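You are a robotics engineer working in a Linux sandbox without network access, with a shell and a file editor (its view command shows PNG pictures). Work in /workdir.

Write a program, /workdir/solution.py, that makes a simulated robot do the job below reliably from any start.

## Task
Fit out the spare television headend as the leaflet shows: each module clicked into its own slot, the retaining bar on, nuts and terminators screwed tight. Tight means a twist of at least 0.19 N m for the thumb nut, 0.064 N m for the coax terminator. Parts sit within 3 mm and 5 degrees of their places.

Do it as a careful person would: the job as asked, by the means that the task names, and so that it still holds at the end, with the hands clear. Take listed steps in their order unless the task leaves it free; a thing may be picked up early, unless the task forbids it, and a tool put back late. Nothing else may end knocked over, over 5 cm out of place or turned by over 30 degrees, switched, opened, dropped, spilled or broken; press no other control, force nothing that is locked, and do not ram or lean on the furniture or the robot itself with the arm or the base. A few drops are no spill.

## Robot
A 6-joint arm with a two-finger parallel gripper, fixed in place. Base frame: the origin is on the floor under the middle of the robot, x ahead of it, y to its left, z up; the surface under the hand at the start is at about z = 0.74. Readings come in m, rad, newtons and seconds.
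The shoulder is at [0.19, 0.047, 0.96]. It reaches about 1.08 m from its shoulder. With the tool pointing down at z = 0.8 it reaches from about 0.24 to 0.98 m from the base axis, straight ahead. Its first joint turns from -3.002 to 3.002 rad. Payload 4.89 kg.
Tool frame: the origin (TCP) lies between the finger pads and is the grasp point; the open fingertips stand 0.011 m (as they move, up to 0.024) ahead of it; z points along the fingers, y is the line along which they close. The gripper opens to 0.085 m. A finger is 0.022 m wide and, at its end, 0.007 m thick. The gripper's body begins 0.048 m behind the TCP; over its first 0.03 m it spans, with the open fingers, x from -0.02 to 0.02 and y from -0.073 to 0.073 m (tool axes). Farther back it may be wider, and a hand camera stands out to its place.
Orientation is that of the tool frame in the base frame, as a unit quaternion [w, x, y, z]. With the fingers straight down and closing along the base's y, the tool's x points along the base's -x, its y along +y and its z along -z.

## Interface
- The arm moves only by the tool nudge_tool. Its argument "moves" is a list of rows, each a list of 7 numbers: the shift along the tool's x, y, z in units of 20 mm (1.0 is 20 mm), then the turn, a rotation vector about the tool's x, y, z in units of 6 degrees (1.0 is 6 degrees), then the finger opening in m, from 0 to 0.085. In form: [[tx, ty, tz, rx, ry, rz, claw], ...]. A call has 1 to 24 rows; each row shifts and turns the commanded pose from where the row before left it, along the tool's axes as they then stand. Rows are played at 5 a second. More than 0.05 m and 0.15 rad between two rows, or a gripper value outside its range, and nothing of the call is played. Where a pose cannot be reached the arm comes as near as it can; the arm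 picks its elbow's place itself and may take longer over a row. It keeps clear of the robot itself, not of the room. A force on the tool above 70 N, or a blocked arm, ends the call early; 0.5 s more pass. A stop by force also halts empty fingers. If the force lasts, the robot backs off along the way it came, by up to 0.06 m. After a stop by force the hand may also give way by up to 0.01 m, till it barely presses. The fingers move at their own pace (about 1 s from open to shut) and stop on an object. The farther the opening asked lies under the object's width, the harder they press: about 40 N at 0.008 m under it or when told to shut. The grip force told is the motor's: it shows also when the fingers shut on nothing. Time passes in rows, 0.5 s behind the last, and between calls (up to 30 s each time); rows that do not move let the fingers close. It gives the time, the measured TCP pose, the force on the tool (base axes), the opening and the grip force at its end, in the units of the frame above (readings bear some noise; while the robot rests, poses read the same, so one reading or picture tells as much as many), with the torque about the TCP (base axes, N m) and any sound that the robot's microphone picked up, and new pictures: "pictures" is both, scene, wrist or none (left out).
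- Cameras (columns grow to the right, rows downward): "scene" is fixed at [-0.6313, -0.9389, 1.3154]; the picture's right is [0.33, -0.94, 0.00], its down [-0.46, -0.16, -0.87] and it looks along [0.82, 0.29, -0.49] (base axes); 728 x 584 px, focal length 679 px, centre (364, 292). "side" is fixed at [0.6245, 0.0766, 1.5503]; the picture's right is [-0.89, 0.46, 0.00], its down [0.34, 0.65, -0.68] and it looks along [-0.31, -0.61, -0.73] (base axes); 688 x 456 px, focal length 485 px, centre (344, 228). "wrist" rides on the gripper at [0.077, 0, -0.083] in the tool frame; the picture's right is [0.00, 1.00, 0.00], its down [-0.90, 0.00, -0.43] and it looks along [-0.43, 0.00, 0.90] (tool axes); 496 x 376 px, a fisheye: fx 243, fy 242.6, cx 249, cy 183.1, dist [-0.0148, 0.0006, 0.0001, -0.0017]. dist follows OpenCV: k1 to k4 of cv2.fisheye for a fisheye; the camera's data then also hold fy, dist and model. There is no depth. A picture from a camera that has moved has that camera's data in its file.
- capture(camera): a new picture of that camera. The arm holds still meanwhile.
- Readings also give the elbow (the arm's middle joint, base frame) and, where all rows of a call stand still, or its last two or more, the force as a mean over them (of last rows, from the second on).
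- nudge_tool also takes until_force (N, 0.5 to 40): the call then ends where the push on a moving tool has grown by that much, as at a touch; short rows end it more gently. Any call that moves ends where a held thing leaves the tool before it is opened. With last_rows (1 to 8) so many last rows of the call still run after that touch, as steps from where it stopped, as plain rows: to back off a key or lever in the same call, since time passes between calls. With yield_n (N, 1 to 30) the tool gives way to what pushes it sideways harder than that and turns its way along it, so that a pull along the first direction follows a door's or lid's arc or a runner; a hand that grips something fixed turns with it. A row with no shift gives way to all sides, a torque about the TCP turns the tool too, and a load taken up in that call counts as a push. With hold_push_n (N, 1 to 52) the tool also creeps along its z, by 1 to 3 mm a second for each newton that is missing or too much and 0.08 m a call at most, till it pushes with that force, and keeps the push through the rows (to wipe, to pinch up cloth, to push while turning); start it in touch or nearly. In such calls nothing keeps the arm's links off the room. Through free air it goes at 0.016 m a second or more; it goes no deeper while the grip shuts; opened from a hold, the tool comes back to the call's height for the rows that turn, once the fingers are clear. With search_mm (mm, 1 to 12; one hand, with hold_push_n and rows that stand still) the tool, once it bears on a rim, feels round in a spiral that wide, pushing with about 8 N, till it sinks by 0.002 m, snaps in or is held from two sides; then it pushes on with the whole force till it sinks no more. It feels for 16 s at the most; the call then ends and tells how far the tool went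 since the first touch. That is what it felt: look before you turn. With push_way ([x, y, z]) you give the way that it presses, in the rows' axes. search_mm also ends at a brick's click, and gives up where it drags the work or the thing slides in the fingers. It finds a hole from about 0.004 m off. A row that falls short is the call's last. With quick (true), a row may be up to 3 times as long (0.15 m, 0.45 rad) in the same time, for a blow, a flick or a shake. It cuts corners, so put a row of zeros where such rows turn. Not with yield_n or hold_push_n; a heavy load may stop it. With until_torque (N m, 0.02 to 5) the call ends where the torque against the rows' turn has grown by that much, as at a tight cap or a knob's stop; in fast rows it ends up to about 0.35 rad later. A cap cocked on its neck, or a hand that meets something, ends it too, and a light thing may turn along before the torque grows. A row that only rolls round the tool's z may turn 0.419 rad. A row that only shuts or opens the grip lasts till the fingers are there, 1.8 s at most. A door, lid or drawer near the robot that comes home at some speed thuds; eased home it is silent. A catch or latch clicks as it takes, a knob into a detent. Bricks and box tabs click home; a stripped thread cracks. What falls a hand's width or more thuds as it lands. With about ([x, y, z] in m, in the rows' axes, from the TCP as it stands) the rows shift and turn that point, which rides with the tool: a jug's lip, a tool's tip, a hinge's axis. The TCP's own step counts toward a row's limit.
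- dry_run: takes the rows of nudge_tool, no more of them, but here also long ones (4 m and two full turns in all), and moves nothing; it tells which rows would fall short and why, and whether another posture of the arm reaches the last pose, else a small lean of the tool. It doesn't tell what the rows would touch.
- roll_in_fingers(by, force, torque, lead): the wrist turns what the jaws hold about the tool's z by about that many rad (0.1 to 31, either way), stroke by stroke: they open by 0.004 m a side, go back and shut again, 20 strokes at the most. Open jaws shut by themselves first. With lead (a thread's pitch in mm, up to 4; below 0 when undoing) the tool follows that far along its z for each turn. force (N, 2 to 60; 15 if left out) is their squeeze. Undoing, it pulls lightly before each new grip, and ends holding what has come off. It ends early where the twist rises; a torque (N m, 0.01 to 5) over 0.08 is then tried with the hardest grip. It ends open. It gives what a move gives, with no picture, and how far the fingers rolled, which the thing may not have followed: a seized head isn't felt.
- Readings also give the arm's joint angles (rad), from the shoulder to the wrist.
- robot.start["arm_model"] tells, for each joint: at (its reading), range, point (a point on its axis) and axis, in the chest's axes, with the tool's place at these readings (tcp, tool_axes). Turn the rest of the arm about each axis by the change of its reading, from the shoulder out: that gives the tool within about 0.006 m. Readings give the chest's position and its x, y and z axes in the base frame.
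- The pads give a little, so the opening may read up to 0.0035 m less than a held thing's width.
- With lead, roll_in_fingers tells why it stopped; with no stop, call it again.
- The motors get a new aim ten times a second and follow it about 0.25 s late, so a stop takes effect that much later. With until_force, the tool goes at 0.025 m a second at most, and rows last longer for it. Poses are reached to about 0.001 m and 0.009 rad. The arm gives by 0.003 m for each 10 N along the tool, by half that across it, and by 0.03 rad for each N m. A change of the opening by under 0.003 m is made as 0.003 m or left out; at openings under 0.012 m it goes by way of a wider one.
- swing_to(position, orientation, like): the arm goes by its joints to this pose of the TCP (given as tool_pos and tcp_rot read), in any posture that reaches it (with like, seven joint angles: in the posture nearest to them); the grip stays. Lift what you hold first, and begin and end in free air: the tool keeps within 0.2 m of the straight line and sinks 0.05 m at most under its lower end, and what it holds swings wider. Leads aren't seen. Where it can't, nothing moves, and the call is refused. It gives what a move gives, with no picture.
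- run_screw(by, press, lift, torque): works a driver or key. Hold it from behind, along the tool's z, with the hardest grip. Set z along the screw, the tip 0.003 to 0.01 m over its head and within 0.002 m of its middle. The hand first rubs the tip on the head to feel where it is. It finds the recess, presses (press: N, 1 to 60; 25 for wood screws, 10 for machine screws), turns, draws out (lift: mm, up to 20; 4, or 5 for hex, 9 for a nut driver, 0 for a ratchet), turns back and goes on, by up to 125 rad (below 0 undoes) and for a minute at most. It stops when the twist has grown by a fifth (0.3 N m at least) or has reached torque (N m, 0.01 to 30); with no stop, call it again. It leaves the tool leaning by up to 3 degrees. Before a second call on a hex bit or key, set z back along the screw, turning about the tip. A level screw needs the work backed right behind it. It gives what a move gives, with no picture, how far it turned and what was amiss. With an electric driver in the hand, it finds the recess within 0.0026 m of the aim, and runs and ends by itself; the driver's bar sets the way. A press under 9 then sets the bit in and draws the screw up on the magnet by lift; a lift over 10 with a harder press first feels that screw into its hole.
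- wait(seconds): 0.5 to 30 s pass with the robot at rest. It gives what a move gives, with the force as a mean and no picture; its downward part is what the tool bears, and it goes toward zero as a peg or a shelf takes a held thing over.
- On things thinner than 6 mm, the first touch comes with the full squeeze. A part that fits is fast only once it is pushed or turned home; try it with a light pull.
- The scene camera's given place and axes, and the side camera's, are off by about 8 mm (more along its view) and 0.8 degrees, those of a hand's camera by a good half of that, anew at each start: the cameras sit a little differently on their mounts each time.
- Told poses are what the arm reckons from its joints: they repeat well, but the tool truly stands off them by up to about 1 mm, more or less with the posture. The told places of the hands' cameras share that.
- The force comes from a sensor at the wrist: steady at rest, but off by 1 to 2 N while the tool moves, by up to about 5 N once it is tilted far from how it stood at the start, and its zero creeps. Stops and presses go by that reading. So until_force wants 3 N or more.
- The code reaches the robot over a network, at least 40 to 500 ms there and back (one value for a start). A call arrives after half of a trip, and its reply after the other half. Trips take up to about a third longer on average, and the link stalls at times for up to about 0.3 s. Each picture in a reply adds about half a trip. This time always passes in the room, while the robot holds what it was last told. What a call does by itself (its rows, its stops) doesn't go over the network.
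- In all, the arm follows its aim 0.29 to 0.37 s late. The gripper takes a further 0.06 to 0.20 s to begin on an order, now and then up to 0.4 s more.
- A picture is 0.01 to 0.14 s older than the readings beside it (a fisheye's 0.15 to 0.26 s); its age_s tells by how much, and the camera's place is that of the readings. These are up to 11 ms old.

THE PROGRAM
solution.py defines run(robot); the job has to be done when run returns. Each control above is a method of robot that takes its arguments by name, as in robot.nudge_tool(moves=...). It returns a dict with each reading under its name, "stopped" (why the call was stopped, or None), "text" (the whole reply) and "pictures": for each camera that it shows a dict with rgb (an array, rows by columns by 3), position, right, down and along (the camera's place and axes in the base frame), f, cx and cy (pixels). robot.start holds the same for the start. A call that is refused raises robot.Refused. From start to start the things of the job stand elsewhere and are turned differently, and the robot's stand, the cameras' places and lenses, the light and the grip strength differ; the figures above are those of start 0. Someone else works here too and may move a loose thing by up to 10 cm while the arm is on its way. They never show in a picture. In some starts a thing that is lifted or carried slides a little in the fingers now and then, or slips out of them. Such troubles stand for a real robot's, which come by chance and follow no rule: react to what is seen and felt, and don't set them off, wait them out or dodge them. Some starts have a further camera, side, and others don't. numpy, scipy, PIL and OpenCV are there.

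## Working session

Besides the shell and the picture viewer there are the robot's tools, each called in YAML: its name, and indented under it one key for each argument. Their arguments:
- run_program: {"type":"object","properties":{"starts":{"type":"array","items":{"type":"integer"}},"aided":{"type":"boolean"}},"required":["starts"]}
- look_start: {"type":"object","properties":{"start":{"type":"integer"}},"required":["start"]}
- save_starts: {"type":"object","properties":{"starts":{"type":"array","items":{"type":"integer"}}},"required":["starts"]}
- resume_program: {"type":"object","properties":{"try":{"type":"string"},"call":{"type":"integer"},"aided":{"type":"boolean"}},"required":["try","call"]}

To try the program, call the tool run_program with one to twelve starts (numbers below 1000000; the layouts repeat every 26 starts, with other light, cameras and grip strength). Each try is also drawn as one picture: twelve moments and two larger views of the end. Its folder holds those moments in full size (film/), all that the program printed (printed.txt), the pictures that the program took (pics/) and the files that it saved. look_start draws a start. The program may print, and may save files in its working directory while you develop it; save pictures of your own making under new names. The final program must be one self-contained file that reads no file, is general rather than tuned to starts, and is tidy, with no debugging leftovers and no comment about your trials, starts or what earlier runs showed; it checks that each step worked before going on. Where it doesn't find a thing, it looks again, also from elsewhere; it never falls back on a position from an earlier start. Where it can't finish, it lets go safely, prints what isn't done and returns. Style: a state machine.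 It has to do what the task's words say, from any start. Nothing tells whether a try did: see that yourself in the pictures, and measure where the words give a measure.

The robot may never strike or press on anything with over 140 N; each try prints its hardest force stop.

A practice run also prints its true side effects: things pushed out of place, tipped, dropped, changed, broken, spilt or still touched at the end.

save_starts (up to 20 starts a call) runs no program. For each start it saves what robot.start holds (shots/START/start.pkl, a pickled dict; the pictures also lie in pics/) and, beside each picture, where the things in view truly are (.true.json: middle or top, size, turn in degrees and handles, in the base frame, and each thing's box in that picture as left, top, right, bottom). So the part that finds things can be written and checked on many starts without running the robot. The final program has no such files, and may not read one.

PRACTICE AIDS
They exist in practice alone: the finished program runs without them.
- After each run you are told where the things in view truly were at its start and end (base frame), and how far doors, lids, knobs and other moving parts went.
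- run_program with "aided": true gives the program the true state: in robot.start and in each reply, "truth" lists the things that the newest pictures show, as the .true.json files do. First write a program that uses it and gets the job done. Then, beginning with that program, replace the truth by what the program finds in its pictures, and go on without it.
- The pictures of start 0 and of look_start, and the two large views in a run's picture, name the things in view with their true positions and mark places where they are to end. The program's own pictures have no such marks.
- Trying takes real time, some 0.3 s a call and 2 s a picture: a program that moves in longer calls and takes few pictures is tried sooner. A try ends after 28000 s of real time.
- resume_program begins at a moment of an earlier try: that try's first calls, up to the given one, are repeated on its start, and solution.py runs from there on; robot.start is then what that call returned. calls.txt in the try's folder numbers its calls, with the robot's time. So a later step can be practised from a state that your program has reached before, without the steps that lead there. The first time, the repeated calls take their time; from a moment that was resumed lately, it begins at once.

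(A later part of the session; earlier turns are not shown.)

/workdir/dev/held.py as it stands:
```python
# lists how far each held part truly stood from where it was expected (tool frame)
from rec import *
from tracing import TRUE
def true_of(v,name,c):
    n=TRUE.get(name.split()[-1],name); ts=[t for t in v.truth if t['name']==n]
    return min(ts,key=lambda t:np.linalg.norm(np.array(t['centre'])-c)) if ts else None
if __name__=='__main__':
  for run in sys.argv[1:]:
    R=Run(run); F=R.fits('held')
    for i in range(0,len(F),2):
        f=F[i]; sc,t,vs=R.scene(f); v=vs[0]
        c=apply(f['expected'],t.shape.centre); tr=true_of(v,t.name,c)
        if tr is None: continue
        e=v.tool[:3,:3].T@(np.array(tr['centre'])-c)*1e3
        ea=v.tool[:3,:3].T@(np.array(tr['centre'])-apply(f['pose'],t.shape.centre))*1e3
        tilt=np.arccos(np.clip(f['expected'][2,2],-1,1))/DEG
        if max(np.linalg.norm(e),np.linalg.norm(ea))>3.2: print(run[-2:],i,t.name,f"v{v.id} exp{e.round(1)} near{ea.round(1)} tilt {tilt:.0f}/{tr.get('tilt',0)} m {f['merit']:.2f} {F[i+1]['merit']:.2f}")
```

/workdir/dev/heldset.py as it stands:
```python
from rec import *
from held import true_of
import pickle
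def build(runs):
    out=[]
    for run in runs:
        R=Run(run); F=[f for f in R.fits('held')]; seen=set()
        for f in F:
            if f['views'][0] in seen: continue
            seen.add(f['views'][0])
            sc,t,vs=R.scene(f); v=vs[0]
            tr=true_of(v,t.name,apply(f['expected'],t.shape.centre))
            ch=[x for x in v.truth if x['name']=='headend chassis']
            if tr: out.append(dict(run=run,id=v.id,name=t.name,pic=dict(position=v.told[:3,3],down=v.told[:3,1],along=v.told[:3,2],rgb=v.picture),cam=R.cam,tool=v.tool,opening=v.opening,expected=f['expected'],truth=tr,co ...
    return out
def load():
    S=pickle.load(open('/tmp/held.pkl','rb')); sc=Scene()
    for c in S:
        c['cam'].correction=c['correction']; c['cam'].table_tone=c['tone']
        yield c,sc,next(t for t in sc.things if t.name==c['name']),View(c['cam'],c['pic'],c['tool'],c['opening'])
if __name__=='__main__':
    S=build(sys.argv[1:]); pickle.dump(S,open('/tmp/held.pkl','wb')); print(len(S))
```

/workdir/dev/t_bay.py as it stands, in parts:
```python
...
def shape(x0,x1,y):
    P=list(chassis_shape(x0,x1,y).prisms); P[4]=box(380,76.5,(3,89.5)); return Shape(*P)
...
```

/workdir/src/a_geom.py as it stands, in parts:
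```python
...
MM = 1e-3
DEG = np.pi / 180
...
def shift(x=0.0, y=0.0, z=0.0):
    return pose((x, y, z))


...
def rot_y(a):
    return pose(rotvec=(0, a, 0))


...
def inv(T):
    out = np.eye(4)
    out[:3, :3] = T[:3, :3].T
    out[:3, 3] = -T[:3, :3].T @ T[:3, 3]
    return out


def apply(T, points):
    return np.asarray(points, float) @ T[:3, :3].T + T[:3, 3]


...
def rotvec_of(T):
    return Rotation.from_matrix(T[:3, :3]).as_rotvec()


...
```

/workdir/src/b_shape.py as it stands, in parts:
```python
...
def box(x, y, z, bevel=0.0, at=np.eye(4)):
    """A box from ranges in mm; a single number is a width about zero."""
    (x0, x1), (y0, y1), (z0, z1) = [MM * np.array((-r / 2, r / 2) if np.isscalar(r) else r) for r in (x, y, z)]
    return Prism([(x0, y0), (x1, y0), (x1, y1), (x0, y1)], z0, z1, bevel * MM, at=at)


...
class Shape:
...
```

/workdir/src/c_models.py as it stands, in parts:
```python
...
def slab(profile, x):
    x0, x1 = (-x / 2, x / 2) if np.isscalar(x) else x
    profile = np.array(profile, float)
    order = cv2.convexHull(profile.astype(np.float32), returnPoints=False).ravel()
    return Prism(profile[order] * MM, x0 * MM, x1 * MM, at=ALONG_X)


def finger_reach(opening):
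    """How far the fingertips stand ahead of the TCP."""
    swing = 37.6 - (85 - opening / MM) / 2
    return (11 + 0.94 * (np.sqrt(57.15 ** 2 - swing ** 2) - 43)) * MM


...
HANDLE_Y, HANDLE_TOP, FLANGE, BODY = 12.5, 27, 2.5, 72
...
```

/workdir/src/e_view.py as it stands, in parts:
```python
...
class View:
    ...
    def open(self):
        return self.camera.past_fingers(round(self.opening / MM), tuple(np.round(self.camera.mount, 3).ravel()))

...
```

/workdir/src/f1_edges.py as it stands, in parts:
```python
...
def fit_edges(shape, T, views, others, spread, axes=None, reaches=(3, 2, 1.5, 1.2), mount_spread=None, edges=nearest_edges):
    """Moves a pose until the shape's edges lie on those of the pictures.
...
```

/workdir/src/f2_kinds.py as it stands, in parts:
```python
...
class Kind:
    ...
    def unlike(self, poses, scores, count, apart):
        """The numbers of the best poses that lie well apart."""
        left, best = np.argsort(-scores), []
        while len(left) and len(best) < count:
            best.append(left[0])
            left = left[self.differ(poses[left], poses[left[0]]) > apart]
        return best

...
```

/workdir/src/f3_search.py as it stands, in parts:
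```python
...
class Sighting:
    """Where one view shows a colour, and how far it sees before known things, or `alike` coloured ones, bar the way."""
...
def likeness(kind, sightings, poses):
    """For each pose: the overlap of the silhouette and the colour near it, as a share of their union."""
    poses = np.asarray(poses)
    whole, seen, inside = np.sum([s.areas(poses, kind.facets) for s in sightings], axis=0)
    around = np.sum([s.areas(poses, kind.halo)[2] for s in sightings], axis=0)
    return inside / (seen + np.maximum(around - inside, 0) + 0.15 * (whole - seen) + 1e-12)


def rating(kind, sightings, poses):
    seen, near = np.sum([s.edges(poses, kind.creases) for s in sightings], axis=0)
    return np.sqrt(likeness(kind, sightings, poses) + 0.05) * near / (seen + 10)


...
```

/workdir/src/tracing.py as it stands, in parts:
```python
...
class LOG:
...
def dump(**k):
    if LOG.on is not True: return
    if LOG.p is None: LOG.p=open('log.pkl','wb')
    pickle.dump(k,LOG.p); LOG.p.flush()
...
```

View /workdir/dev/a.png

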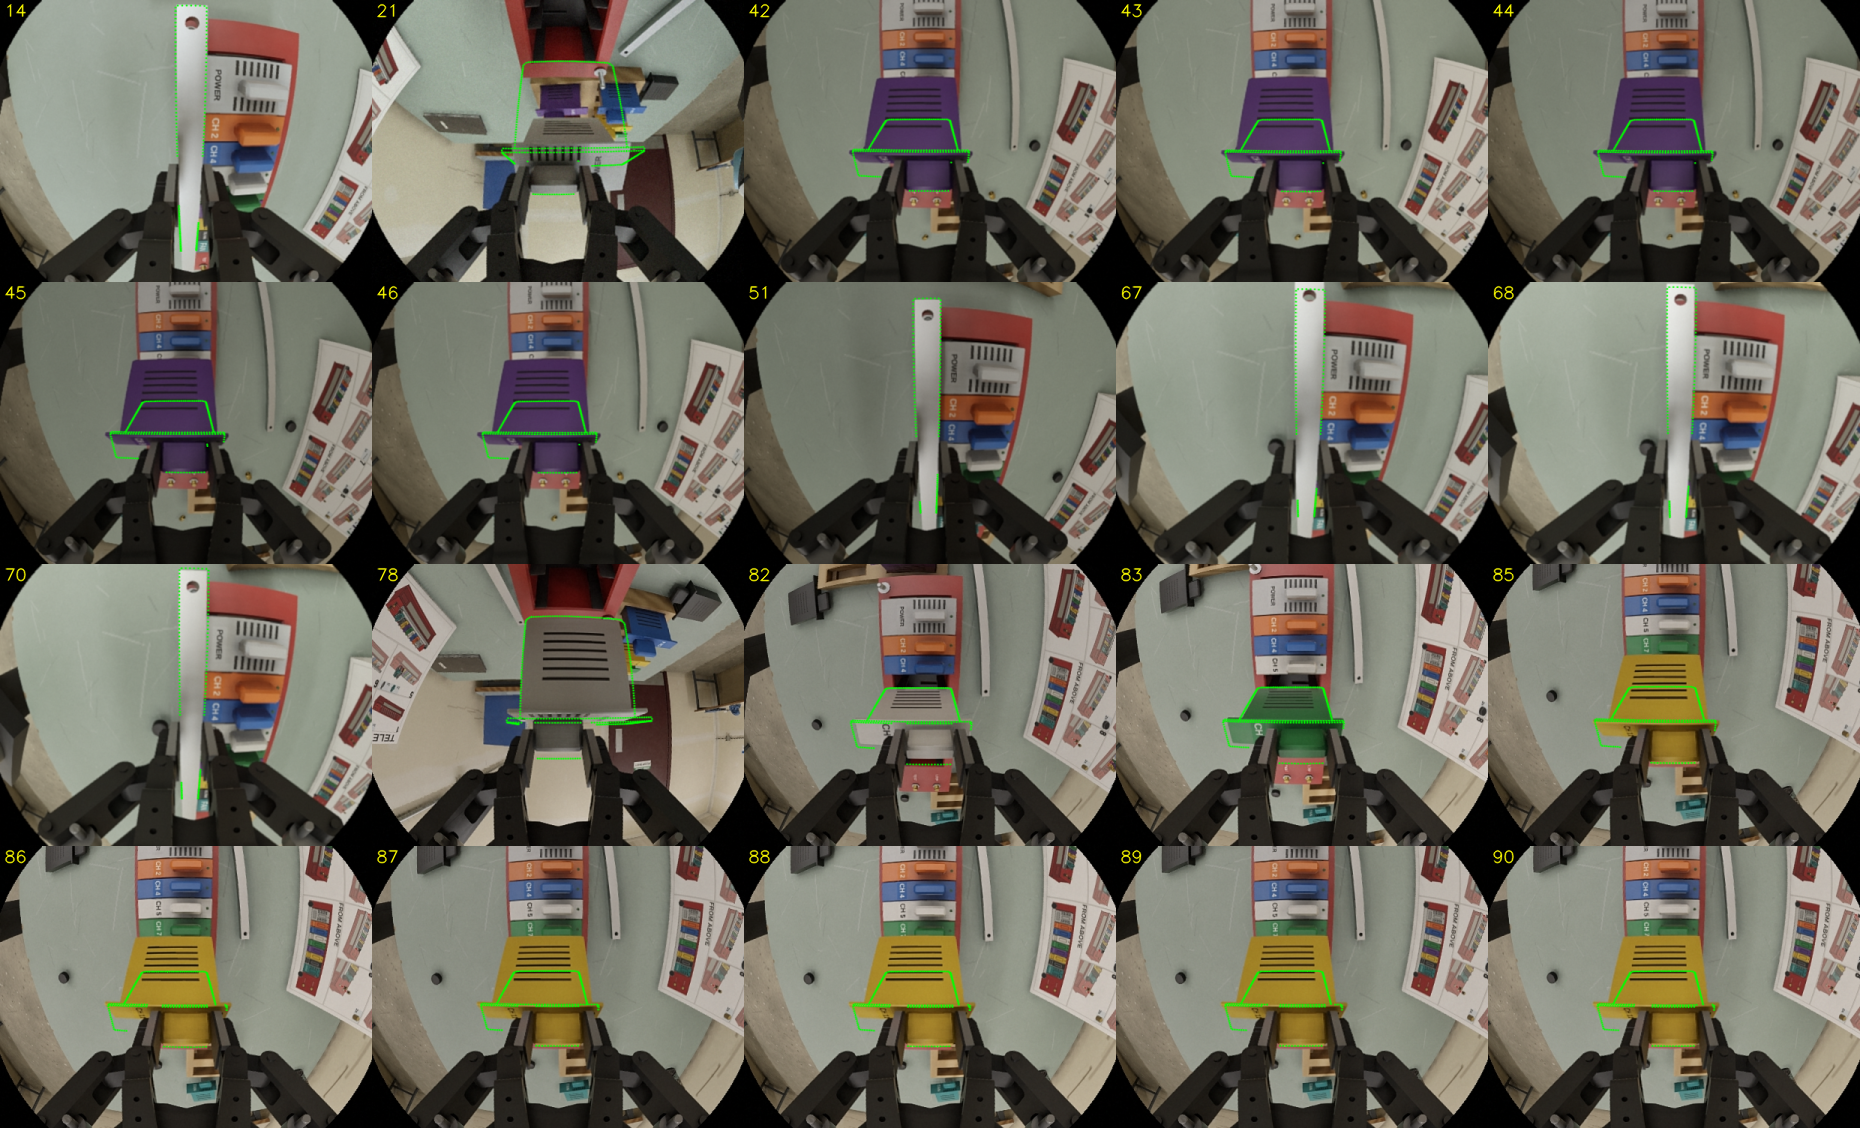

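```bash
cd /workdir/dev && cat > t_held2.py <<'E'
from heldset import *
import c_models,f2_kinds,os
LOG.on=False
def shape2(thick, plug=True):
    half = 36.5; B=71
    profile = [(side * y, z) for side in (-1, 1) for y, z in ((half, 0), (half, 3 - B), (half - 3, -B))]
    prisms = [slab(profile, thick+.5), box(thick + 2.5, (-47.5, 44), (0, 2.2)),
              box(12, (HANDLE_Y - 18, HANDLE_Y + 18), (0.5, 26.3), bevel=4)]
    return Shape(*prisms, *[box(4, (-3, 27), (-BODY - 8, -BODY))] * plug)
if os.environ.get('S'): f2_kinds.module_shape=shape2
def cands(part,view,expected):
    kind,tool=part.kind,view.tool
    S=[Sighting(view,kind.colour)]
    pads=tool@shift(z=finger_reach(view.opening)-0.01)
    turns=np.array([0,*[s*a for a in (3,6,9,12,16,20,25,30,35,40,46,52,60,70) for s in (-1,1)]])*DEG
    seeds=np.array([pads@shift(x,0,z)@rot_y(a)@inv(pads)@tool@expected for a in turns for x in (0,-4*MM,4*MM) for z in (0,-4*MM,4*MM,8*MM)])
    sc_=rating(kind,S,seeds)
    idx=[0]+[i for i in kind.unlike(seeds,sc_,6,5*MM) if i]
    out=[]
    for i in idx:
        T,sup=fit_edges(part.shape,seeds[i],[view],[],(2,.4,2,.3,2,.3),tool,reaches=(5,3,2,1.5))
        D=inv(pads)@T@inv(tool@expected)@pads
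        out.append(dict(T=T,sup=sup,like=likeness(kind,S,[T])[0],rat=rating(kind,S,[T])[0],ang=rotvec_of(D)[1]/DEG,sl=D[:3,3]/MM))
    return out
R=[]
for i,(c,sc,t,v) in enumerate(load()):
    o=cands(t,v,c['expected']); tr=c['truth']
    for x in o:
        x['err']=v.tool[:3,:3].T@(np.array(tr['centre'])-apply(x['T'],t.shape.centre))*1e3
        x['dt']=np.arccos(np.clip(x['T'][2,2],-1,1))/DEG-tr['tilt']
    R.append((i,t.name,o))
pickle.dump(R,open('/tmp/cands%s.pkl'%os.environ.get('S',''),'wb'))
E
(OMP_NUM_THREADS=1 python t_held2.py & OMP_NUM_THREADS=1 S=1 python t_held2.py; wait) 2>&1 | tail; cat > t_held3.py <<'E'
import pickle,numpy as np,sys
np.set_printoptions(suppress=True,linewidth=200,precision=1)
for tag in ('','1'):
  R=pickle.load(open(f'/tmp/cands{tag}.pkl','rb'))
  def bad(x,n): return max(np.linalg.norm(x['err'])/3.5, abs(x['dt'])/3 if 'nut' not in n and 'term' not in n else 0)
  mods=[r for r in R if not any(w in r[1] for w in('bar','nut','term'))]
  print(tag,len(mods),'oracle bad',[i for i,n,o in mods if min(bad(x,n) for x in o)>1], 'mean sup',np.mean([min(o,key=lambda x:bad(x,n))['sup'] for i,n,o in mods]).round(3))
  for name,f in dict(near=lambda x,k:-k,sup=lambda x,k:x['sup'],sl=lambda x,k:np.sqrt(x['sup']*x['like']),rat=lambda x,k:x['rat'],
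     sl2=lambda x,k:np.sqrt(x['sup']*x['like'])+.02*(k==0), sl3=lambda x,k:np.sqrt(x['sup']*x['like'])-.004*np.linalg.norm(x['sl'])-.0005*abs(x['ang']),
     sl4=lambda x,k:np.sqrt(x['sup']*x['like'])-.008*np.linalg.norm(x['sl'])-.001*abs(x['ang']),
     sl5=lambda x,k:np.sqrt(x['sup']*x['rat'])-.004*np.linalg.norm(x['sl'])-.0005*abs(x['ang']),
     ).items():
    ch=[(i,n,o[max(range(len(o)),key=lambda k:f(o[k],k))]) for i,n,o in R]
    m=[(i,n,x) for i,n,x in ch if not any(w in n for w in('bar','nut','term'))]
    print(' ',name,'med',np.median([np.linalg.norm(x['err']) for i,n,x in m]).round(2),'rms dt',np.sqrt(np.mean([min(5,abs(x['dt']))**2 for i,n,x in m])).round(2),[f"{i}:{bad(x,n):.1f}" for i,n,x in ch if bad(x,n)>1 and 'bar' not in n])
E
python t_held3.py
```

```text
 134 oracle bad [0, 1, 2, 3, 4, 5, 6, 7, 8, 9, 10, 11, 20, 21, 22, 23, 24, 25, 26, 27, 28, 29, 30, 36, 37, 38, 39, 40, 41, 42, 43, 44, 45, 46, 47, 48, 49, 50, 56, 57, 58, 59, 60, 61, 62, 63, 64, 65, 66, 78, 79, 80, 81, 82, 83, 84, 85, 86, 87, 88, 89, 90, 91, 92, 93, 94, 95, 96, 97, 98, 99, 100, 101, 102, 103, 104, 105, 106, 107, 108, 109, 110, 111, 112, 113, 114, 115, 116, 123, 124, 125, 126, 127, 128, 129, 130, 131, 132, 133, 134, 145, 146, 147, 148, 149, 150, 151, 152, 153, 174, 175, 176, 177, 178, 179, 180, 181, 182, 183, 184, 185, 186, 187, 188, 189, 208, 209, 210, 211, 212, 213, 214, 215, 216] mean sup 0.165
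  near med 1125.39 rms dt 4.8 ['0:294.1', '1:312.6', '2:311.7', '3:312.4', '4:312.9', '5:314.3', '6:315.5', '7:317.1', '8:263.4', '9:324.0', '10:262.9', '11:325.2', '15:303.9', '16:303.6', '17:317.6', '18:274.3', '19:367.0', '20:291.1', '21:312.7', '22:308.3', '23:310.8', '24:311.1', '25:311.5', '26:312.3', '27:313.2', '28:314.2', '29:321.0', '30:321.0', '32:304.2', '33:304.0', '34:313.8', '35:282.2', '36:321.0', '37:320.9', '38:319.6', '39:320.2', '40:320.7', '41:321.7', '42:321.5', '43:321.6', '44:321.4', '45:321.4', '46:321.6', '47:323.0', '48:330.0', '49:286.0', '50:330.6', '52:257.6', '53:312.8', '54:312.6', '55:322.6', '56:304.2', '57:303.4', '58:306.2', '59:302.1', '60:302.1', '61:305.5', '62:305.3', '63:311.6', '64:268.6', '65:311.8', '66:311.8', '71:253.4', '72:300.1', '73:297.8', '74:273.3', '75:301.0', '76:272.8', '77:308.2', '78:329.0', '79:329.3', '80:328.8', '81:329.1', '82:328.3', '83:328.4', '84:330.2', '85:329.5', '86:329.4', '87:329.5', '88:329.4', '89:329.1', '90:329.5', '91:328.4', '92:322.0', '93:323.0', '94:323.5', '95:324.9', '96:325.4', '97:325.2', '98:325.2', '99:325.2', '100:324.9', '101:325.1', '102:325.4', '103:286.6', '104:321.6', '105:320.5', '106:321.3', '107:322.0', '108:323.7', '109:324.3', '110:324.7', '111:324.8', '112:325.0', '113:282.2', '114:331.9', '115:291.4', '116:332.1', '118:312.9', '119:313.0', '120:259.3', '121:312.5', '122:325.6', '123:262.1', '124:327.5', '125:324.3', '126:323.8', '127:323.4', '128:323.5', '129:323.3', '130:323.3', '131:269.2', '132:325.8', '133:263.9', '134:322.8', '136:316.3', '137:316.3', '138:314.3', '139:261.7', '140:285.3', '141:318.6', '142:286.5', '143:261.8', '144:326.4', '145:337.2', '146:336.2', '147:333.3', '148:327.6', '149:328.2', '150:326.1', '151:324.3', '152:331.7', '153:328.6', '167:339.3',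 '168:310.9', '169:258.6', '170:310.5', '171:291.3', '172:262.5', '173:318.0', '174:295.6', '175:323.0', '176:311.3', '177:308.8', '178:304.0', '179:304.7', '180:303.5', '181:301.7', '182:299.1', '183:299.2', '184:299.3', '185:297.8', '186:283.9', '187:299.5', '188:299.6', '189:296.0', '196:312.9', '197:290.5', '198:277.7', '199:290.7', '200:284.5', '201:297.4', '202:259.8', '203:263.9', '204:327.1', '205:256.4', '206:264.0', '207:335.0', '208:329.9', '209:288.5', '210:335.8', '211:280.3', '212:336.7', '213:328.4', '214:322.0', '215:321.9', '216:299.4']
  sup med 1125.25 rms dt 4.88 ['0:292.7', '1:322.1', '2:314.0', '3:312.4', '4:313.9', '5:315.5', '6:319.2', '7:316.7', '8:263.4', '9:328.2', '10:262.9', '11:328.8', '15:302.7', '16:302.1', '17:317.6', '18:272.1', '19:367.0', '20:288.6', '21:312.1', '22:319.1', '23:310.8', '24:311.1', '25:311.7', '26:312.6', '27:314.5', '28:312.5', '29:328.2', '30:323.6', '32:306.5', '33:302.5', '34:314.0', '35:283.2', '36:322.1', '37:321.2', '38:321.0', '39:320.2', '40:320.7', '41:321.7', '42:320.8', '43:321.6', '44:321.4', '45:321.4', '46:321.6', '47:323.0', '48:330.0', '49:286.0', '50:331.4', '52:257.6', '53:312.8', '54:312.6', '55:322.6', '56:304.2', '57:303.6', '58:308.1', '59:304.9', '60:302.7', '61:306.0', '62:306.1', '63:308.5', '64:272.6', '65:308.2', '66:307.1', '71:253.4', '72:300.1', '73:299.8', '74:271.9', '75:302.3', '76:272.8', '77:310.2', '78:334.8', '79:338.3', '80:327.9', '81:330.2', '82:326.7', '83:328.4', '84:330.2', '85:328.2', '86:329.4', '87:330.8', '88:331.5', '89:329.1', '90:329.5', '91:319.1', '92:323.1', '93:322.3', '94:322.7', '95:322.7', '96:324.8', '97:329.2', '98:328.8', '99:326.6', '100:328.7', '101:328.7', '102:329.4', '103:284.5', '104:330.1', '105:321.6', '106:322.8', '107:321.6', '108:323.7', '109:324.3',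 '110:331.1', '111:330.5', '112:331.5', '113:294.1', '114:334.2', '115:289.6', '116:338.7', '118:314.0', '119:311.9', '120:257.7', '121:314.3', '122:325.6', '123:262.5', '124:322.5', '125:324.2', '126:323.0', '127:324.5', '128:324.0', '129:322.4', '130:323.4', '131:268.8', '132:326.3', '133:265.7', '134:326.2', '136:315.2', '137:317.9', '138:314.3', '139:261.7', '140:287.5', '141:319.2', '142:288.1', '143:264.1', '144:327.7', '145:342.2', '146:335.5', '147:335.2', '148:331.6', '149:330.1', '150:325.4', '151:323.6', '152:322.8', '153:320.1', '167:341.2', '168:309.8', '169:259.8', '170:311.4', '171:291.3', '172:262.0', '173:320.1', '174:299.8', '175:316.2', '176:312.9', '177:311.2', '178:314.0', '179:305.5', '180:303.9', '181:301.1', '182:300.3', '183:299.7', '184:300.5', '185:297.1', '186:291.7', '187:298.9', '188:300.6', '189:299.9', '196:312.6', '197:289.1', '198:278.4', '199:291.9', '200:282.0', '201:295.7', '202:260.2', '203:263.9', '204:328.7', '205:256.4', '206:264.0', '207:336.9', '208:338.6', '209:288.5', '210:340.0', '211:274.2', '212:336.9', '213:319.7', '214:319.4', '215:318.7', '216:301.1']
  sl med 1125.19 rms dt 4.86 ['0:294.1', '1:322.1', '2:311.7', '3:312.4', '4:313.0', '5:314.3', '6:315.5', '7:317.1', '8:263.4', '9:328.2', '10:262.9', '11:325.2', '15:303.9', '16:303.6', '17:317.6', '18:274.3', '19:365.9', '20:290.0', '21:311.7', '22:319.1', '23:312.9', '24:312.5', '25:309.4', '26:312.3', '27:313.2', '28:314.2', '29:327.3', '30:321.0', '32:306.5', '33:305.9', '34:313.8', '35:282.2', '36:322.1', '37:323.3', '38:322.7', '39:320.2', '40:320.7', '41:321.7', '42:321.5', '43:321.6', '44:321.4', '45:321.4', '46:321.6', '47:323.0', '48:330.0', '49:286.0', '50:330.6', '52:257.6', '53:312.8', '54:312.6', '55:322.6', '56:304.2', '57:305.6', '58:306.2', '59:304.9', '60:302.7',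 '61:305.5', '62:305.3', '63:312.1', '64:272.6', '65:311.8', '66:311.8', '71:253.4', '72:300.1', '73:299.8', '74:273.3', '75:301.0', '76:272.8', '77:308.2', '78:335.8', '79:338.7', '80:329.3', '81:329.1', '82:328.3', '83:328.4', '84:330.2', '85:329.5', '86:329.4', '87:329.5', '88:329.4', '89:329.1', '90:329.5', '91:319.1', '92:323.1', '93:322.3', '94:322.7', '95:322.7', '96:325.0', '97:329.2', '98:328.8', '99:326.6', '100:328.7', '101:328.7', '102:324.3', '103:284.5', '104:330.1', '105:320.5', '106:321.3', '107:321.6', '108:323.7', '109:324.3', '110:324.7', '111:324.8', '112:325.0', '113:285.9', '114:336.6', '115:289.6', '116:332.1', '118:312.9', '119:313.0', '120:259.3', '121:312.5', '122:325.6', '123:262.5', '124:324.9', '125:324.3', '126:323.8', '127:323.1', '128:323.5', '129:323.3', '130:323.4', '131:269.2', '132:326.3', '133:265.7', '134:322.8', '136:315.8', '137:318.6', '138:314.3', '139:261.7', '140:285.3', '141:318.6', '142:286.5', '143:264.0', '144:326.1', '145:342.2', '146:335.5', '147:335.2', '148:337.9', '149:330.1', '150:325.4', '151:323.6', '152:322.8', '153:320.1', '167:339.3', '168:310.9', '169:259.8', '170:310.5', '171:291.3', '172:262.0', '173:318.0', '174:299.8', '175:317.2', '176:312.9', '177:309.6', '178:313.9', '179:305.5', '180:303.9', '181:299.7', '182:301.7', '183:301.8', '184:302.4', '185:297.1', '186:293.8', '187:302.5', '188:298.9', '189:299.9', '196:312.9', '197:289.1', '198:278.4', '199:290.7', '200:284.5', '201:297.4', '202:259.8', '203:263.9', '204:327.1', '205:256.4', '206:264.0', '207:336.9', '208:335.9', '209:288.5', '210:341.2', '211:280.3', '212:336.7', '213:319.7', '214:320.9', '215:319.6', '216:301.1']
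  rat med 1128.82 rms dt 4.93 ['0:292.0', '1:320.4', '2:314.0', '3:313.8', '4:314.1', '5:314.6', '6:319.2', '7:315.6', '8:263.1', '9:328.2', '10:263.2', '11:328.8', '15:305.1', '16:305.4', '17:319.6', '18:273.6', '19:365.9', '20:286.4', '21:314.9', '22:316.0', '23:314.1', '24:313.0', '25:309.4', '26:310.7', '27:314.5', '28:315.4', '29:327.3', '30:323.6', '32:306.5', '33:305.9', '34:314.0', '35:283.3', '36:323.0', '37:323.9', '38:322.7', '39:322.8', '40:322.8', '41:324.5', '42:323.2', '43:330.0', '44:329.9', '45:329.7', '46:330.0', '47:326.3', '48:332.8', '49:288.1', '50:334.2', '52:259.2', '53:313.0', '54:313.0', '55:323.6', '56:305.1', '57:302.5', '58:306.3', '59:303.3', '60:302.7', '61:307.7', '62:304.3', '63:310.5', '64:272.6', '65:310.0', '66:308.0', '71:253.5', '72:299.9', '73:296.5', '74:271.9', '75:301.6', '76:272.6', '77:307.0', '78:336.8', '79:340.1', '80:329.3', '81:330.2', '82:326.7', '83:328.8', '84:329.6', '85:329.1', '86:328.9', '87:330.8', '88:328.5', '89:327.9', '90:328.2', '91:319.1', '92:320.7', '93:321.1', '94:322.7', '95:322.7', '96:323.2', '97:326.5', '98:328.8', '99:326.6', '100:328.7', '101:326.5', '102:324.3', '103:287.3', '104:330.7', '105:318.5', '106:320.8', '107:321.1', '108:326.2', '109:323.9', '110:332.6', '111:332.1', '112:332.8', '113:285.9', '114:336.6', '115:286.5', '116:338.9', '118:314.0', '119:311.9', '120:257.7', '121:312.3', '122:327.7', '123:265.3', '124:324.9', '125:324.6', '126:323.8', '127:323.1', '128:324.7', '129:322.4', '130:324.1', '131:266.0', '132:326.3', '133:265.7', '134:326.2', '136:317.8', '137:315.6', '138:313.8', '139:261.5', '140:287.5', '141:319.2', '142:288.1', '143:264.0', '144:327.7', '145:342.2', '146:338.7', '147:334.9', '148:339.0', '149:326.8', '150:325.6', '151:326.7', '152:322.8', '153:320.1', '167:338.4',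 '168:311.9', '169:259.8', '170:308.6', '171:289.7', '172:262.5', '173:317.4', '174:298.6', '175:317.2', '176:313.3', '177:307.9', '178:315.6', '179:306.0', '180:303.2', '181:301.8', '182:299.6', '183:301.8', '184:302.4', '185:297.1', '186:293.8', '187:301.8', '188:298.9', '189:297.6', '196:314.7', '197:290.1', '198:276.6', '199:291.9', '200:283.2', '201:296.6', '202:262.0', '203:264.3', '204:326.5', '205:254.8', '206:261.9', '207:336.9', '208:336.4', '209:286.1', '210:341.2', '211:274.2', '212:336.9', '213:317.6', '214:322.1', '215:319.6', '216:303.3']
  sl2 med 1125.19 rms dt 4.86 ['0:294.1', '1:322.1', '2:311.7', '3:312.4', '4:313.0', '5:314.3', '6:315.5', '7:317.1', '8:263.4', '9:328.2', '10:262.9', '11:325.2', '15:303.9', '16:303.6', '17:317.6', '18:274.3', '19:365.9', '20:290.0', '21:311.7', '22:319.1', '23:312.9', '24:312.5', '25:309.4', '26:312.3', '27:313.2', '28:314.2', '29:327.3', '30:321.0', '32:306.5', '33:305.9', '34:313.8', '35:282.2', '36:322.1', '37:323.3', '38:322.7', '39:320.2', '40:320.7', '41:321.7', '42:321.5', '43:321.6', '44:321.4', '45:321.4', '46:321.6', '47:323.0', '48:330.0', '49:286.0', '50:330.6', '52:257.6', '53:312.8', '54:312.6', '55:322.6', '56:304.2', '57:305.6', '58:306.2', '59:304.9', '60:302.7', '61:305.5', '62:305.3', '63:312.1', '64:272.6', '65:311.8', '66:311.8', '71:253.4', '72:300.1', '73:299.8', '74:273.3', '75:301.0', '76:272.8', '77:308.2', '78:335.8', '79:338.7', '80:329.3', '81:329.1', '82:328.3', '83:328.4', '84:330.2', '85:329.5', '86:329.4', '87:329.5', '88:329.4', '89:329.1', '90:329.5', '91:319.1', '92:323.1', '93:322.3', '94:322.7', '95:322.7', '96:325.0', '97:329.2', '98:328.8', '99:326.6', '100:328.7', '101:328.7', '102:324.3', '103:284.5', '104:330.1', '105:320.5', '106:321.3', '107:322.0', '108:323.7', '109:324.3',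 '110:324.7', '111:324.8', '112:325.0', '113:285.9', '114:336.6', '115:289.6', '116:332.1', '118:312.9', '119:313.0', '120:259.3', '121:312.5', '122:325.6', '123:262.5', '124:324.9', '125:324.3', '126:323.8', '127:323.1', '128:323.5', '129:323.3', '130:323.4', '131:269.2', '132:325.8', '133:265.7', '134:322.8', '136:315.8', '137:318.6', '138:314.3', '139:261.7', '140:285.3', '141:318.6', '142:286.5', '143:261.8', '144:326.1', '145:342.2', '146:335.5', '147:335.2', '148:337.9', '149:330.1', '150:325.4', '151:323.6', '152:322.8', '153:320.1', '167:339.3', '168:310.9', '169:259.8', '170:310.5', '171:291.3', '172:262.0', '173:318.0', '174:299.8', '175:317.2', '176:312.9', '177:309.6', '178:313.9', '179:305.5', '180:303.9', '181:299.7', '182:301.7', '183:301.8', '184:302.4', '185:297.1', '186:283.9', '187:302.5', '188:298.9', '189:299.9', '196:312.9', '197:289.1', '198:278.4', '199:290.7', '200:284.5', '201:297.4', '202:259.8', '203:263.9', '204:327.1', '205:256.4', '206:264.0', '207:336.9', '208:335.9', '209:288.5', '210:341.2', '211:280.3', '212:336.7', '213:319.7', '214:320.9', '215:319.6', '216:301.1']
  sl3 med 1124.99 rms dt 4.87 ['0:294.1', '1:321.6', '2:311.7', '3:312.4', '4:313.0', '5:314.3', '6:315.5', '7:317.1', '8:263.4', '9:328.2', '10:262.9', '11:325.2', '15:303.9', '16:303.6', '17:317.6', '18:274.3', '19:367.0', '20:287.9', '21:311.7', '22:316.0', '23:312.9', '24:312.5', '25:310.6', '26:312.3', '27:313.2', '28:314.2', '29:326.5', '30:321.0', '32:305.2', '33:302.8', '34:313.8', '35:282.2', '36:322.1', '37:323.3', '38:319.6', '39:320.2', '40:320.7', '41:321.7', '42:321.5', '43:321.6', '44:321.4', '45:321.4', '46:321.6', '47:323.0', '48:330.0', '49:286.0', '50:330.6', '52:257.6', '53:312.8', '54:312.6', '55:322.6', '56:304.2', '57:304.0', '58:306.2', '59:303.3', '60:302.7',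 '61:305.5', '62:305.3', '63:310.1', '64:272.6', '65:311.8', '66:311.8', '71:253.4', '72:300.1', '73:296.5', '74:273.3', '75:301.0', '76:272.8', '77:308.2', '78:335.8', '79:338.3', '80:329.3', '81:329.1', '82:328.3', '83:328.4', '84:330.2', '85:329.5', '86:329.4', '87:329.5', '88:329.4', '89:329.1', '90:329.5', '91:319.1', '92:322.7', '93:322.7', '94:324.0', '95:322.7', '96:323.2', '97:326.5', '98:328.8', '99:326.6', '100:326.5', '101:326.5', '102:325.7', '103:285.2', '104:330.1', '105:320.5', '106:321.3', '107:322.0', '108:323.7', '109:324.0', '110:324.7', '111:324.8', '112:325.0', '113:285.9', '114:336.6', '115:288.0', '116:332.1', '118:312.9', '119:313.0', '120:259.3', '121:312.5', '122:325.6', '123:263.9', '124:324.9', '125:324.3', '126:323.8', '127:323.1', '128:323.5', '129:323.3', '130:323.4', '131:269.2', '132:325.8', '133:265.7', '134:322.8', '136:315.8', '137:317.1', '138:314.3', '139:261.7', '140:285.3', '141:318.6', '142:286.5', '143:261.8', '144:326.1', '145:342.2', '146:335.5', '147:333.4', '148:337.9', '149:328.9', '150:325.4', '151:323.6', '152:331.7', '153:319.8', '167:339.3', '168:310.9', '169:259.8', '170:310.5', '171:291.3', '172:262.0', '173:318.0', '174:298.3', '175:317.2', '176:312.9', '177:309.6', '178:313.9', '179:305.5', '180:302.5', '181:299.7', '182:299.6', '183:299.7', '184:300.9', '185:297.1', '186:283.9', '187:300.3', '188:300.6', '189:299.9', '196:312.9', '197:289.1', '198:278.4', '199:290.7', '200:284.5', '201:297.4', '202:259.8', '203:263.9', '204:327.1', '205:256.4', '206:264.0', '207:335.9', '208:335.9', '209:288.5', '210:341.2', '211:280.3', '212:336.7', '213:317.6', '214:320.9', '215:319.6', '216:302.1']
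  sl4 med 1125.19 rms dt 4.87 ['0:294.1', '1:321.6', '2:311.7', '3:312.4', '4:313.0', '5:314.3', '6:315.5', '7:317.1', '8:263.4', '9:328.2', '10:262.9', '11:325.2', '15:303.9', '16:303.6', '17:317.6', '18:274.3', '19:367.0', '20:287.9', '21:311.7', '22:316.0', '23:312.6', '24:312.5', '25:310.6', '26:312.3', '27:313.2', '28:314.2', '29:326.5', '30:321.0', '32:304.6', '33:302.8', '34:313.8', '35:282.2', '36:322.1', '37:322.1', '38:319.6', '39:320.2', '40:320.7', '41:321.7', '42:321.5', '43:321.6', '44:321.4', '45:321.4', '46:321.6', '47:323.0', '48:330.0', '49:286.0', '50:330.6', '52:257.6', '53:312.8', '54:312.6', '55:322.6', '56:304.2', '57:304.0', '58:306.2', '59:303.3', '60:302.7', '61:305.5', '62:305.3', '63:310.1', '64:271.5', '65:311.8', '66:311.8', '71:253.4', '72:300.1', '73:296.5', '74:273.3', '75:301.0', '76:272.8', '77:308.2', '78:336.2', '79:338.3', '80:327.9', '81:329.1', '82:328.3', '83:328.4', '84:330.2', '85:329.5', '86:329.4', '87:329.5', '88:329.4', '89:329.1', '90:329.5', '91:319.1', '92:322.0', '93:322.7', '94:324.0', '95:322.7', '96:322.5', '97:326.5', '98:328.8', '99:326.6', '100:326.5', '101:326.5', '102:325.7', '103:285.2', '104:330.1', '105:320.5', '106:321.3', '107:322.0', '108:323.7', '109:324.0', '110:324.7', '111:324.8', '112:325.0', '113:285.9', '114:336.6', '115:288.0', '116:332.1', '118:312.9', '119:313.0', '120:259.3', '121:312.5', '122:325.6', '123:263.9', '124:324.9', '125:324.3', '126:323.8', '127:323.1', '128:323.5', '129:323.3', '130:323.4', '131:269.2', '132:325.8', '133:265.7', '134:322.8', '136:315.8', '137:317.1', '138:314.3', '139:261.7', '140:285.3', '141:318.6', '142:286.5', '143:261.8', '144:326.1', '145:342.2', '146:335.5', '147:333.4', '148:337.9', '149:328.9', '150:325.4', '151:323.6', '152:331.7', '153:318.3', '167:339.3',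 '168:310.9', '169:258.6', '170:310.5', '171:291.3', '172:262.0', '173:318.0', '174:298.3', '175:316.2', '176:312.9', '177:309.6', '178:313.9', '179:305.5', '180:302.5', '181:299.7', '182:299.6', '183:299.7', '184:300.9', '185:297.1', '186:283.9', '187:300.3', '188:300.6', '189:299.9', '196:312.9', '197:289.1', '198:278.4', '199:290.7', '200:284.5', '201:297.4', '202:259.8', '203:263.9', '204:327.1', '205:256.4', '206:264.0', '207:335.9', '208:335.9', '209:288.5', '210:340.6', '211:280.3', '212:336.7', '213:317.6', '214:320.9', '215:321.7', '216:302.1']
< truncated lines 9-13 >
...:289.5', '116:332.1', '118:312.9', '119:313.0', '120:259.3', '121:312.5', '122:325.6', '123:262.6', '124:326.5', '125:324.3', '126:323.8', '127:323.5', '128:323.5', '129:323.2', '130:324.0', '131:269.2', '132:324.6', '133:265.6', '134:322.7', '136:315.8', '137:318.6', '138:314.3', '139:261.7', '140:285.3', '141:318.6', '142:286.5', '143:264.0', '144:326.1', '145:340.0', '146:335.4', '147:333.7', '148:339.0', '149:326.8', '150:325.8', '151:325.2', '152:322.8', '153:319.8', '167:339.3', '168:310.9', '169:259.8', '170:310.5', '171:291.3', '172:262.0', '173:318.0', '174:299.8', '175:319.4', '176:311.5', '177:309.3', '178:314.7', '179:304.0', '180:301.4', '181:303.1', '182:299.1', '183:299.1', '184:301.0', '185:299.2', '186:283.9', '187:302.6', '188:300.0', '189:298.7', '196:312.9', '197:289.1', '198:278.4', '199:290.7', '200:284.5', '201:297.4', '202:259.8', '203:263.9', '204:327.1', '205:256.4', '206:264.0', '207:336.9', '208:336.3', '209:288.4', '210:340.4', '211:280.4', '212:336.6', '213:318.1', '214:320.9', '215:321.0', '216:301.2']
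  rat med 1127.42 rms dt 4.93 ['0:292.0', '1:320.9', '2:313.9', '3:313.7', '4:313.8', '5:312.6', '6:319.1', '7:315.6', '8:263.1', '9:328.3', '10:263.1', '11:328.7', '15:305.1', '16:305.4', '17:319.6', '18:273.6', '19:365.9', '20:287.1', '21:314.9', '22:316.0', '23:311.2', '24:313.5', '25:309.4', '26:311.4', '27:314.5', '28:314.3', '29:325.6', '30:320.9', '32:306.5', '33:305.9', '34:314.0', '35:283.3', '36:322.9', '37:322.8', '38:322.7', '39:323.3', '40:322.7', '41:324.5', '42:323.1', '43:329.9', '44:329.9', '45:329.7', '46:330.0', '47:326.3', '48:331.9', '49:288.2', '50:334.2', '52:259.2', '53:313.0', '54:313.0', '55:323.6', '56:302.9', '57:302.5', '58:307.2', '59:303.2', '60:302.6', '61:307.7', '62:304.2', '63:309.7', '64:272.7', '65:310.2', '66:308.0', '71:253.5', '72:299.9', '73:296.5', '74:271.9', '75:301.6', '76:272.6', '77:307.0', '78:334.8', '79:338.0', '80:329.2', '81:329.8', '82:327.5', '83:328.8', '84:330.1', '85:329.0', '86:328.9', '87:331.3', '88:328.1', '89:327.8', '90:331.6', '91:319.1', '92:320.1', '93:321.6', '94:324.4', '95:322.7', '96:322.5', '97:325.4', '98:326.6', '99:326.5', '100:326.5', '101:328.6', '102:324.6', '103:287.2', '104:330.7', '105:318.6', '106:320.8', '107:320.7', '108:326.2', '109:323.9', '110:332.5', '111:330.7', '112:332.7', '113:286.8', '114:336.6', '115:286.5', '116:338.9', '118:314.0', '119:311.9', '120:257.7', '121:312.3', '122:327.7', '123:263.4', '124:326.5', '125:323.2', '126:325.7', '127:322.1', '128:324.3', '129:322.3', '130:322.7', '131:266.0', '132:326.4', '133:265.6', '134:324.2', '136:317.8', '137:315.6', '138:313.8', '139:261.5', '140:287.5', '141:319.2', '142:288.1', '143:264.0', '144:327.7', '145:341.2', '146:338.7', '147:335.2', '148:339.0', '149:326.8', '150:325.8', '151:325.3', '152:322.8', '153:319.8', '167:338.4',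 '168:311.9', '169:259.8', '170:308.6', '171:289.7', '172:262.5', '173:317.4', '174:298.7', '175:317.2', '176:313.2', '177:309.3', '178:314.7', '179:306.0', '180:303.1', '181:299.6', '182:301.4', '183:299.1', '184:301.0', '185:299.2', '186:293.7', '187:302.6', '188:300.0', '189:297.5', '196:314.7', '197:290.1', '198:276.6', '199:291.9', '200:283.2', '201:296.6', '202:262.0', '203:264.3', '204:326.5', '205:254.8', '206:261.9', '207:336.9', '208:335.5', '209:286.1', '210:340.4', '211:274.3', '212:336.7', '213:317.7', '214:322.1', '215:319.5', '216:303.2']
  sl2 med 1124.57 rms dt 4.86 ['0:294.0', '1:320.9', '2:311.7', '3:312.4', '4:314.2', '5:314.3', '6:315.5', '7:317.1', '8:263.4', '9:328.3', '10:262.8', '11:325.2', '15:303.9', '16:303.6', '17:317.6', '18:274.3', '19:365.9', '20:287.1', '21:314.9', '22:316.0', '23:314.1', '24:311.8', '25:312.6', '26:312.3', '27:313.2', '28:314.2', '29:325.6', '30:321.0', '32:306.5', '33:305.9', '34:313.8', '35:282.2', '36:321.4', '37:323.3', '38:322.7', '39:320.1', '40:320.6', '41:321.7', '42:321.5', '43:321.5', '44:321.4', '45:321.4', '46:321.6', '47:323.0', '48:331.9', '49:286.1', '50:330.5', '52:257.6', '53:312.8', '54:312.6', '55:322.6', '56:304.2', '57:302.5', '58:306.1', '59:304.8', '60:302.6', '61:305.5', '62:305.2', '63:312.5', '64:272.2', '65:311.8', '66:311.8', '71:253.4', '72:300.1', '73:299.8', '74:273.3', '75:301.0', '76:272.8', '77:308.2', '78:335.7', '79:338.0', '80:329.2', '81:329.1', '82:328.3', '83:328.3', '84:330.1', '85:329.4', '86:329.4', '87:329.5', '88:329.3', '89:329.1', '90:329.4', '91:319.1', '92:322.3', '93:321.6', '94:322.7', '95:324.6', '96:324.0', '97:327.6', '98:328.8', '99:326.5', '100:326.5', '101:326.5', '102:327.9', '103:284.4', '104:333.1', '105:320.5', '106:321.3', '107:320.7', '108:323.6', '109:324.3',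 '110:324.7', '111:324.7', '112:324.9', '113:285.9', '114:336.6', '115:289.5', '116:332.1', '118:312.9', '119:313.0', '120:259.3', '121:312.5', '122:325.6', '123:262.6', '124:326.5', '125:324.3', '126:323.8', '127:323.5', '128:323.5', '129:323.2', '130:324.0', '131:269.2', '132:325.9', '133:265.6', '134:322.7', '136:315.8', '137:318.6', '138:314.3', '139:261.7', '140:285.3', '141:318.6', '142:286.5', '143:261.8', '144:326.1', '145:340.0', '146:335.4', '147:333.7', '148:339.0', '149:326.8', '150:325.8', '151:325.2', '152:322.8', '153:319.8', '167:339.3', '168:310.9', '169:259.8', '170:310.5', '171:291.3', '172:262.0', '173:318.0', '174:299.8', '175:319.4', '176:311.5', '177:309.3', '178:314.7', '179:304.0', '180:301.4', '181:303.1', '182:299.1', '183:299.1', '184:301.0', '185:299.2', '186:283.9', '187:302.6', '188:300.0', '189:298.7', '196:312.9', '197:289.1', '198:278.4', '199:290.7', '200:284.5', '201:297.4', '202:259.8', '203:263.9', '204:327.1', '205:256.4', '206:264.0', '207:336.9', '208:336.3', '209:288.4', '210:340.4', '211:280.4', '212:336.6', '213:318.1', '214:320.9', '215:321.0', '216:301.2']
  sl3 med 1124.1 rms dt 4.86 ['0:294.0', '1:320.9', '2:311.7', '3:312.4', '4:314.2', '5:314.3', '6:315.5', '7:317.1', '8:263.4', '9:328.3', '10:262.8', '11:325.2', '15:303.9', '16:303.6', '17:317.6', '18:274.3', '19:367.0', '20:287.8', '21:314.9', '22:316.0', '23:311.2', '24:311.8', '25:312.6', '26:312.3', '27:313.2', '28:314.2', '29:325.6', '30:321.0', '32:305.2', '33:302.8', '34:313.8', '35:282.2', '36:322.1', '37:323.3', '38:319.6', '39:320.1', '40:320.6', '41:321.7', '42:321.5', '43:321.5', '44:321.4', '45:321.4', '46:321.6', '47:323.0', '48:331.9', '49:286.1', '50:330.5', '52:257.6', '53:312.8', '54:312.6', '55:322.6', '56:304.2', '57:304.0', '58:306.1', '59:303.2', '60:302.6',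 '61:305.5', '62:305.2', '63:310.5', '64:271.6', '65:311.8', '66:311.8', '71:253.4', '72:300.1', '73:296.5', '74:273.3', '75:301.0', '76:272.8', '77:308.2', '78:336.2', '79:338.0', '80:327.9', '81:329.1', '82:328.3', '83:328.3', '84:330.1', '85:329.5', '86:329.4', '87:329.5', '88:329.3', '89:329.1', '90:329.4', '91:319.1', '92:322.3', '93:321.6', '94:324.0', '95:324.6', '96:324.0', '97:326.7', '98:326.6', '99:326.5', '100:326.5', '101:326.5', '102:324.6', '103:285.1', '104:333.1', '105:320.5', '106:321.3', '107:320.7', '108:323.6', '109:324.3', '110:324.7', '111:324.7', '112:324.9', '113:286.8', '114:336.6', '115:289.5', '116:332.1', '118:312.9', '119:313.0', '120:259.3', '121:312.5', '122:325.6', '123:263.9', '124:326.5', '125:324.3', '126:323.8', '127:323.5', '128:323.5', '129:323.2', '130:324.0', '131:269.2', '132:325.9', '133:265.6', '134:322.7', '136:315.8', '137:317.1', '138:314.3', '139:261.7', '140:285.3', '141:318.6', '142:286.5', '143:261.8', '144:326.1', '145:341.2', '146:335.4', '147:333.4', '148:339.0', '149:328.9', '150:325.8', '151:325.2', '152:331.8', '153:319.8', '167:339.3', '168:310.9', '169:259.8', '170:310.5', '171:291.3', '172:262.0', '173:318.0', '174:298.4', '175:319.4', '176:311.5', '177:309.3', '178:314.7', '179:304.0', '180:301.4', '181:301.7', '182:299.1', '183:299.1', '184:301.0', '185:299.2', '186:283.9', '187:300.4', '188:300.0', '189:298.7', '196:312.9', '197:289.1', '198:278.4', '199:290.7', '200:284.5', '201:297.4', '202:259.8', '203:263.9', '204:327.1', '205:256.4', '206:264.0', '207:335.9', '208:336.8', '209:288.4', '210:340.4', '211:280.4', '212:336.6', '213:318.1', '214:320.9', '215:321.1', '216:302.2']
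  sl4 med 1124.62 rms dt 4.86 ['0:294.0', '1:320.9', '2:311.7', '3:312.4', '4:314.2', '5:314.3', '6:315.5', '7:317.1', '8:263.4', '9:328.3', '10:262.8', '11:325.2', '15:303.9', '16:303.6', '17:317.6', '18:274.3', '19:367.0', '20:287.8', '21:314.9', '22:316.0', '23:311.2', '24:311.8', '25:310.6', '26:312.3', '27:313.2', '28:314.2', '29:325.6', '30:321.0', '32:304.6', '33:302.8', '34:313.8', '35:282.2', '36:322.1', '37:322.0', '38:319.6', '39:320.1', '40:320.6', '41:321.7', '42:321.5', '43:321.5', '44:321.4', '45:321.4', '46:321.6', '47:323.0', '48:331.9', '49:286.1', '50:330.5', '52:257.6', '53:312.8', '54:312.6', '55:322.6', '56:304.2', '57:304.0', '58:306.1', '59:303.2', '60:302.6', '61:305.5', '62:305.2', '63:310.5', '64:271.6', '65:311.8', '66:311.8', '71:253.4', '72:300.1', '73:296.5', '74:273.3', '75:301.0', '76:272.8', '77:308.2', '78:336.2', '79:336.6', '80:327.9', '81:329.1', '82:328.3', '83:328.3', '84:330.1', '85:329.5', '86:329.4', '87:329.5', '88:329.3', '89:329.1', '90:329.4', '91:319.1', '92:322.3', '93:321.6', '94:324.0', '95:324.6', '96:324.0', '97:326.7', '98:326.6', '99:326.5', '100:326.5', '101:326.5', '102:324.6', '103:285.1', '104:330.4', '105:320.5', '106:321.3', '107:322.0', '108:323.6', '109:324.3', '110:324.7', '111:324.7', '112:324.9', '113:286.8', '114:336.6', '115:288.0', '116:332.1', '118:312.9', '119:313.0', '120:259.3', '121:312.5', '122:325.6', '123:263.9', '124:325.9', '125:324.3', '126:323.8', '127:323.5', '128:323.5', '129:323.2', '130:324.0', '131:269.2', '132:325.9', '133:265.6', '134:322.7', '136:315.8', '137:317.1', '138:314.3', '139:261.7', '140:285.3', '141:318.6', '142:286.5', '143:261.8', '144:326.1', '145:341.2', '146:335.4', '147:333.4', '148:337.5', '149:328.9', '150:326.2', '151:325.2', '152:331.8', '153:319.8', '167:339.3',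 '168:310.9', '169:258.6', '170:310.5', '171:291.3', '172:262.0', '173:318.0', '174:298.4', '175:316.2', '176:311.5', '177:309.3', '178:314.7', '179:304.0', '180:301.4', '181:301.7', '182:299.1', '183:299.1', '184:301.0', '185:298.6', '186:283.9', '187:300.4', '188:300.0', '189:298.7', '196:312.9', '197:289.1', '198:278.4', '199:290.7', '200:284.5', '201:297.4', '202:259.8', '203:263.9', '204:327.1', '205:256.4', '206:264.0', '207:335.9', '208:336.8', '209:288.4', '210:340.4', '211:280.4', '212:336.6', '213:318.1', '214:320.9', '215:321.1', '216:302.2']
  sl5 med 1124.87 rms dt 4.86 ['0:292.6', '1:320.9', '2:312.3', '3:312.4', '4:312.1', '5:314.5', '6:319.1', '7:316.6', '8:263.4', '9:328.3', '10:262.8', '11:327.3', '15:302.7', '16:303.4', '17:317.6', '18:273.6', '19:367.0', '20:287.8', '21:314.9', '22:316.0', '23:311.2', '24:311.8', '25:310.6', '26:312.6', '27:314.5', '28:313.4', '29:325.6', '30:322.1', '32:304.6', '33:303.7', '34:314.0', '35:284.1', '36:322.1', '37:323.3', '38:320.9', '39:320.1', '40:320.6', '41:321.7', '42:321.3', '43:321.5', '44:321.4', '45:321.4', '46:321.6', '47:323.0', '48:331.9', '49:286.1', '50:330.5', '52:257.6', '53:312.8', '54:312.6', '55:322.6', '56:304.2', '57:304.0', '58:307.2', '59:303.2', '60:302.6', '61:305.5', '62:304.2', '63:310.5', '64:272.2', '65:308.1', '66:307.1', '71:253.4', '72:300.1', '73:296.5', '74:273.4', '75:300.9', '76:272.8', '77:308.0', '78:336.2', '79:336.6', '80:327.9', '81:328.3', '82:327.1', '83:328.3', '84:330.1', '85:328.2', '86:329.4', '87:329.5', '88:329.4', '89:329.1', '90:329.4', '91:319.1', '92:322.3', '93:321.6', '94:324.0', '95:322.7', '96:324.0', '97:326.7', '98:326.6', '99:326.5', '100:326.5', '101:326.5', '102:324.6', '103:285.1', '104:330.4', '105:319.5', '106:322.7', '107:322.0', '108:323.7', '109:324.3',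 '110:329.9', '111:330.6', '112:330.1', '113:286.8', '114:334.0', '115:288.0', '116:337.4', '118:312.9', '119:311.9', '120:257.7', '121:312.3', '122:325.6', '123:263.9', '124:325.9', '125:323.6', '126:323.8', '127:322.4', '128:322.4', '129:322.3', '130:324.0', '131:269.2', '132:325.9', '133:265.6', '134:325.2', '136:315.2', '137:317.1', '138:314.3', '139:261.7', '140:286.3', '141:318.6', '142:286.9', '143:262.8', '144:327.7', '145:341.2', '146:335.4', '147:333.4', '148:337.5', '149:328.9', '150:325.8', '151:325.2', '152:322.8', '153:319.8', '167:339.8', '168:310.9', '169:259.8', '170:310.0', '171:291.3', '172:260.4', '173:317.4', '174:295.7', '175:319.4', '176:311.5', '177:309.3', '178:314.7', '179:304.0', '180:301.4', '181:301.7', '182:300.4', '183:301.2', '184:300.5', '185:299.2', '186:292.2', '187:300.4', '188:300.0', '189:298.7', '196:312.6', '197:289.1', '198:278.4', '199:291.9', '200:284.5', '201:295.7', '202:259.8', '203:263.9', '204:326.5', '205:256.4', '206:264.0', '207:336.9', '208:336.8', '209:288.4', '210:340.4', '211:275.5', '212:336.7', '213:318.1', '214:320.9', '215:319.5', '216:302.2']
```

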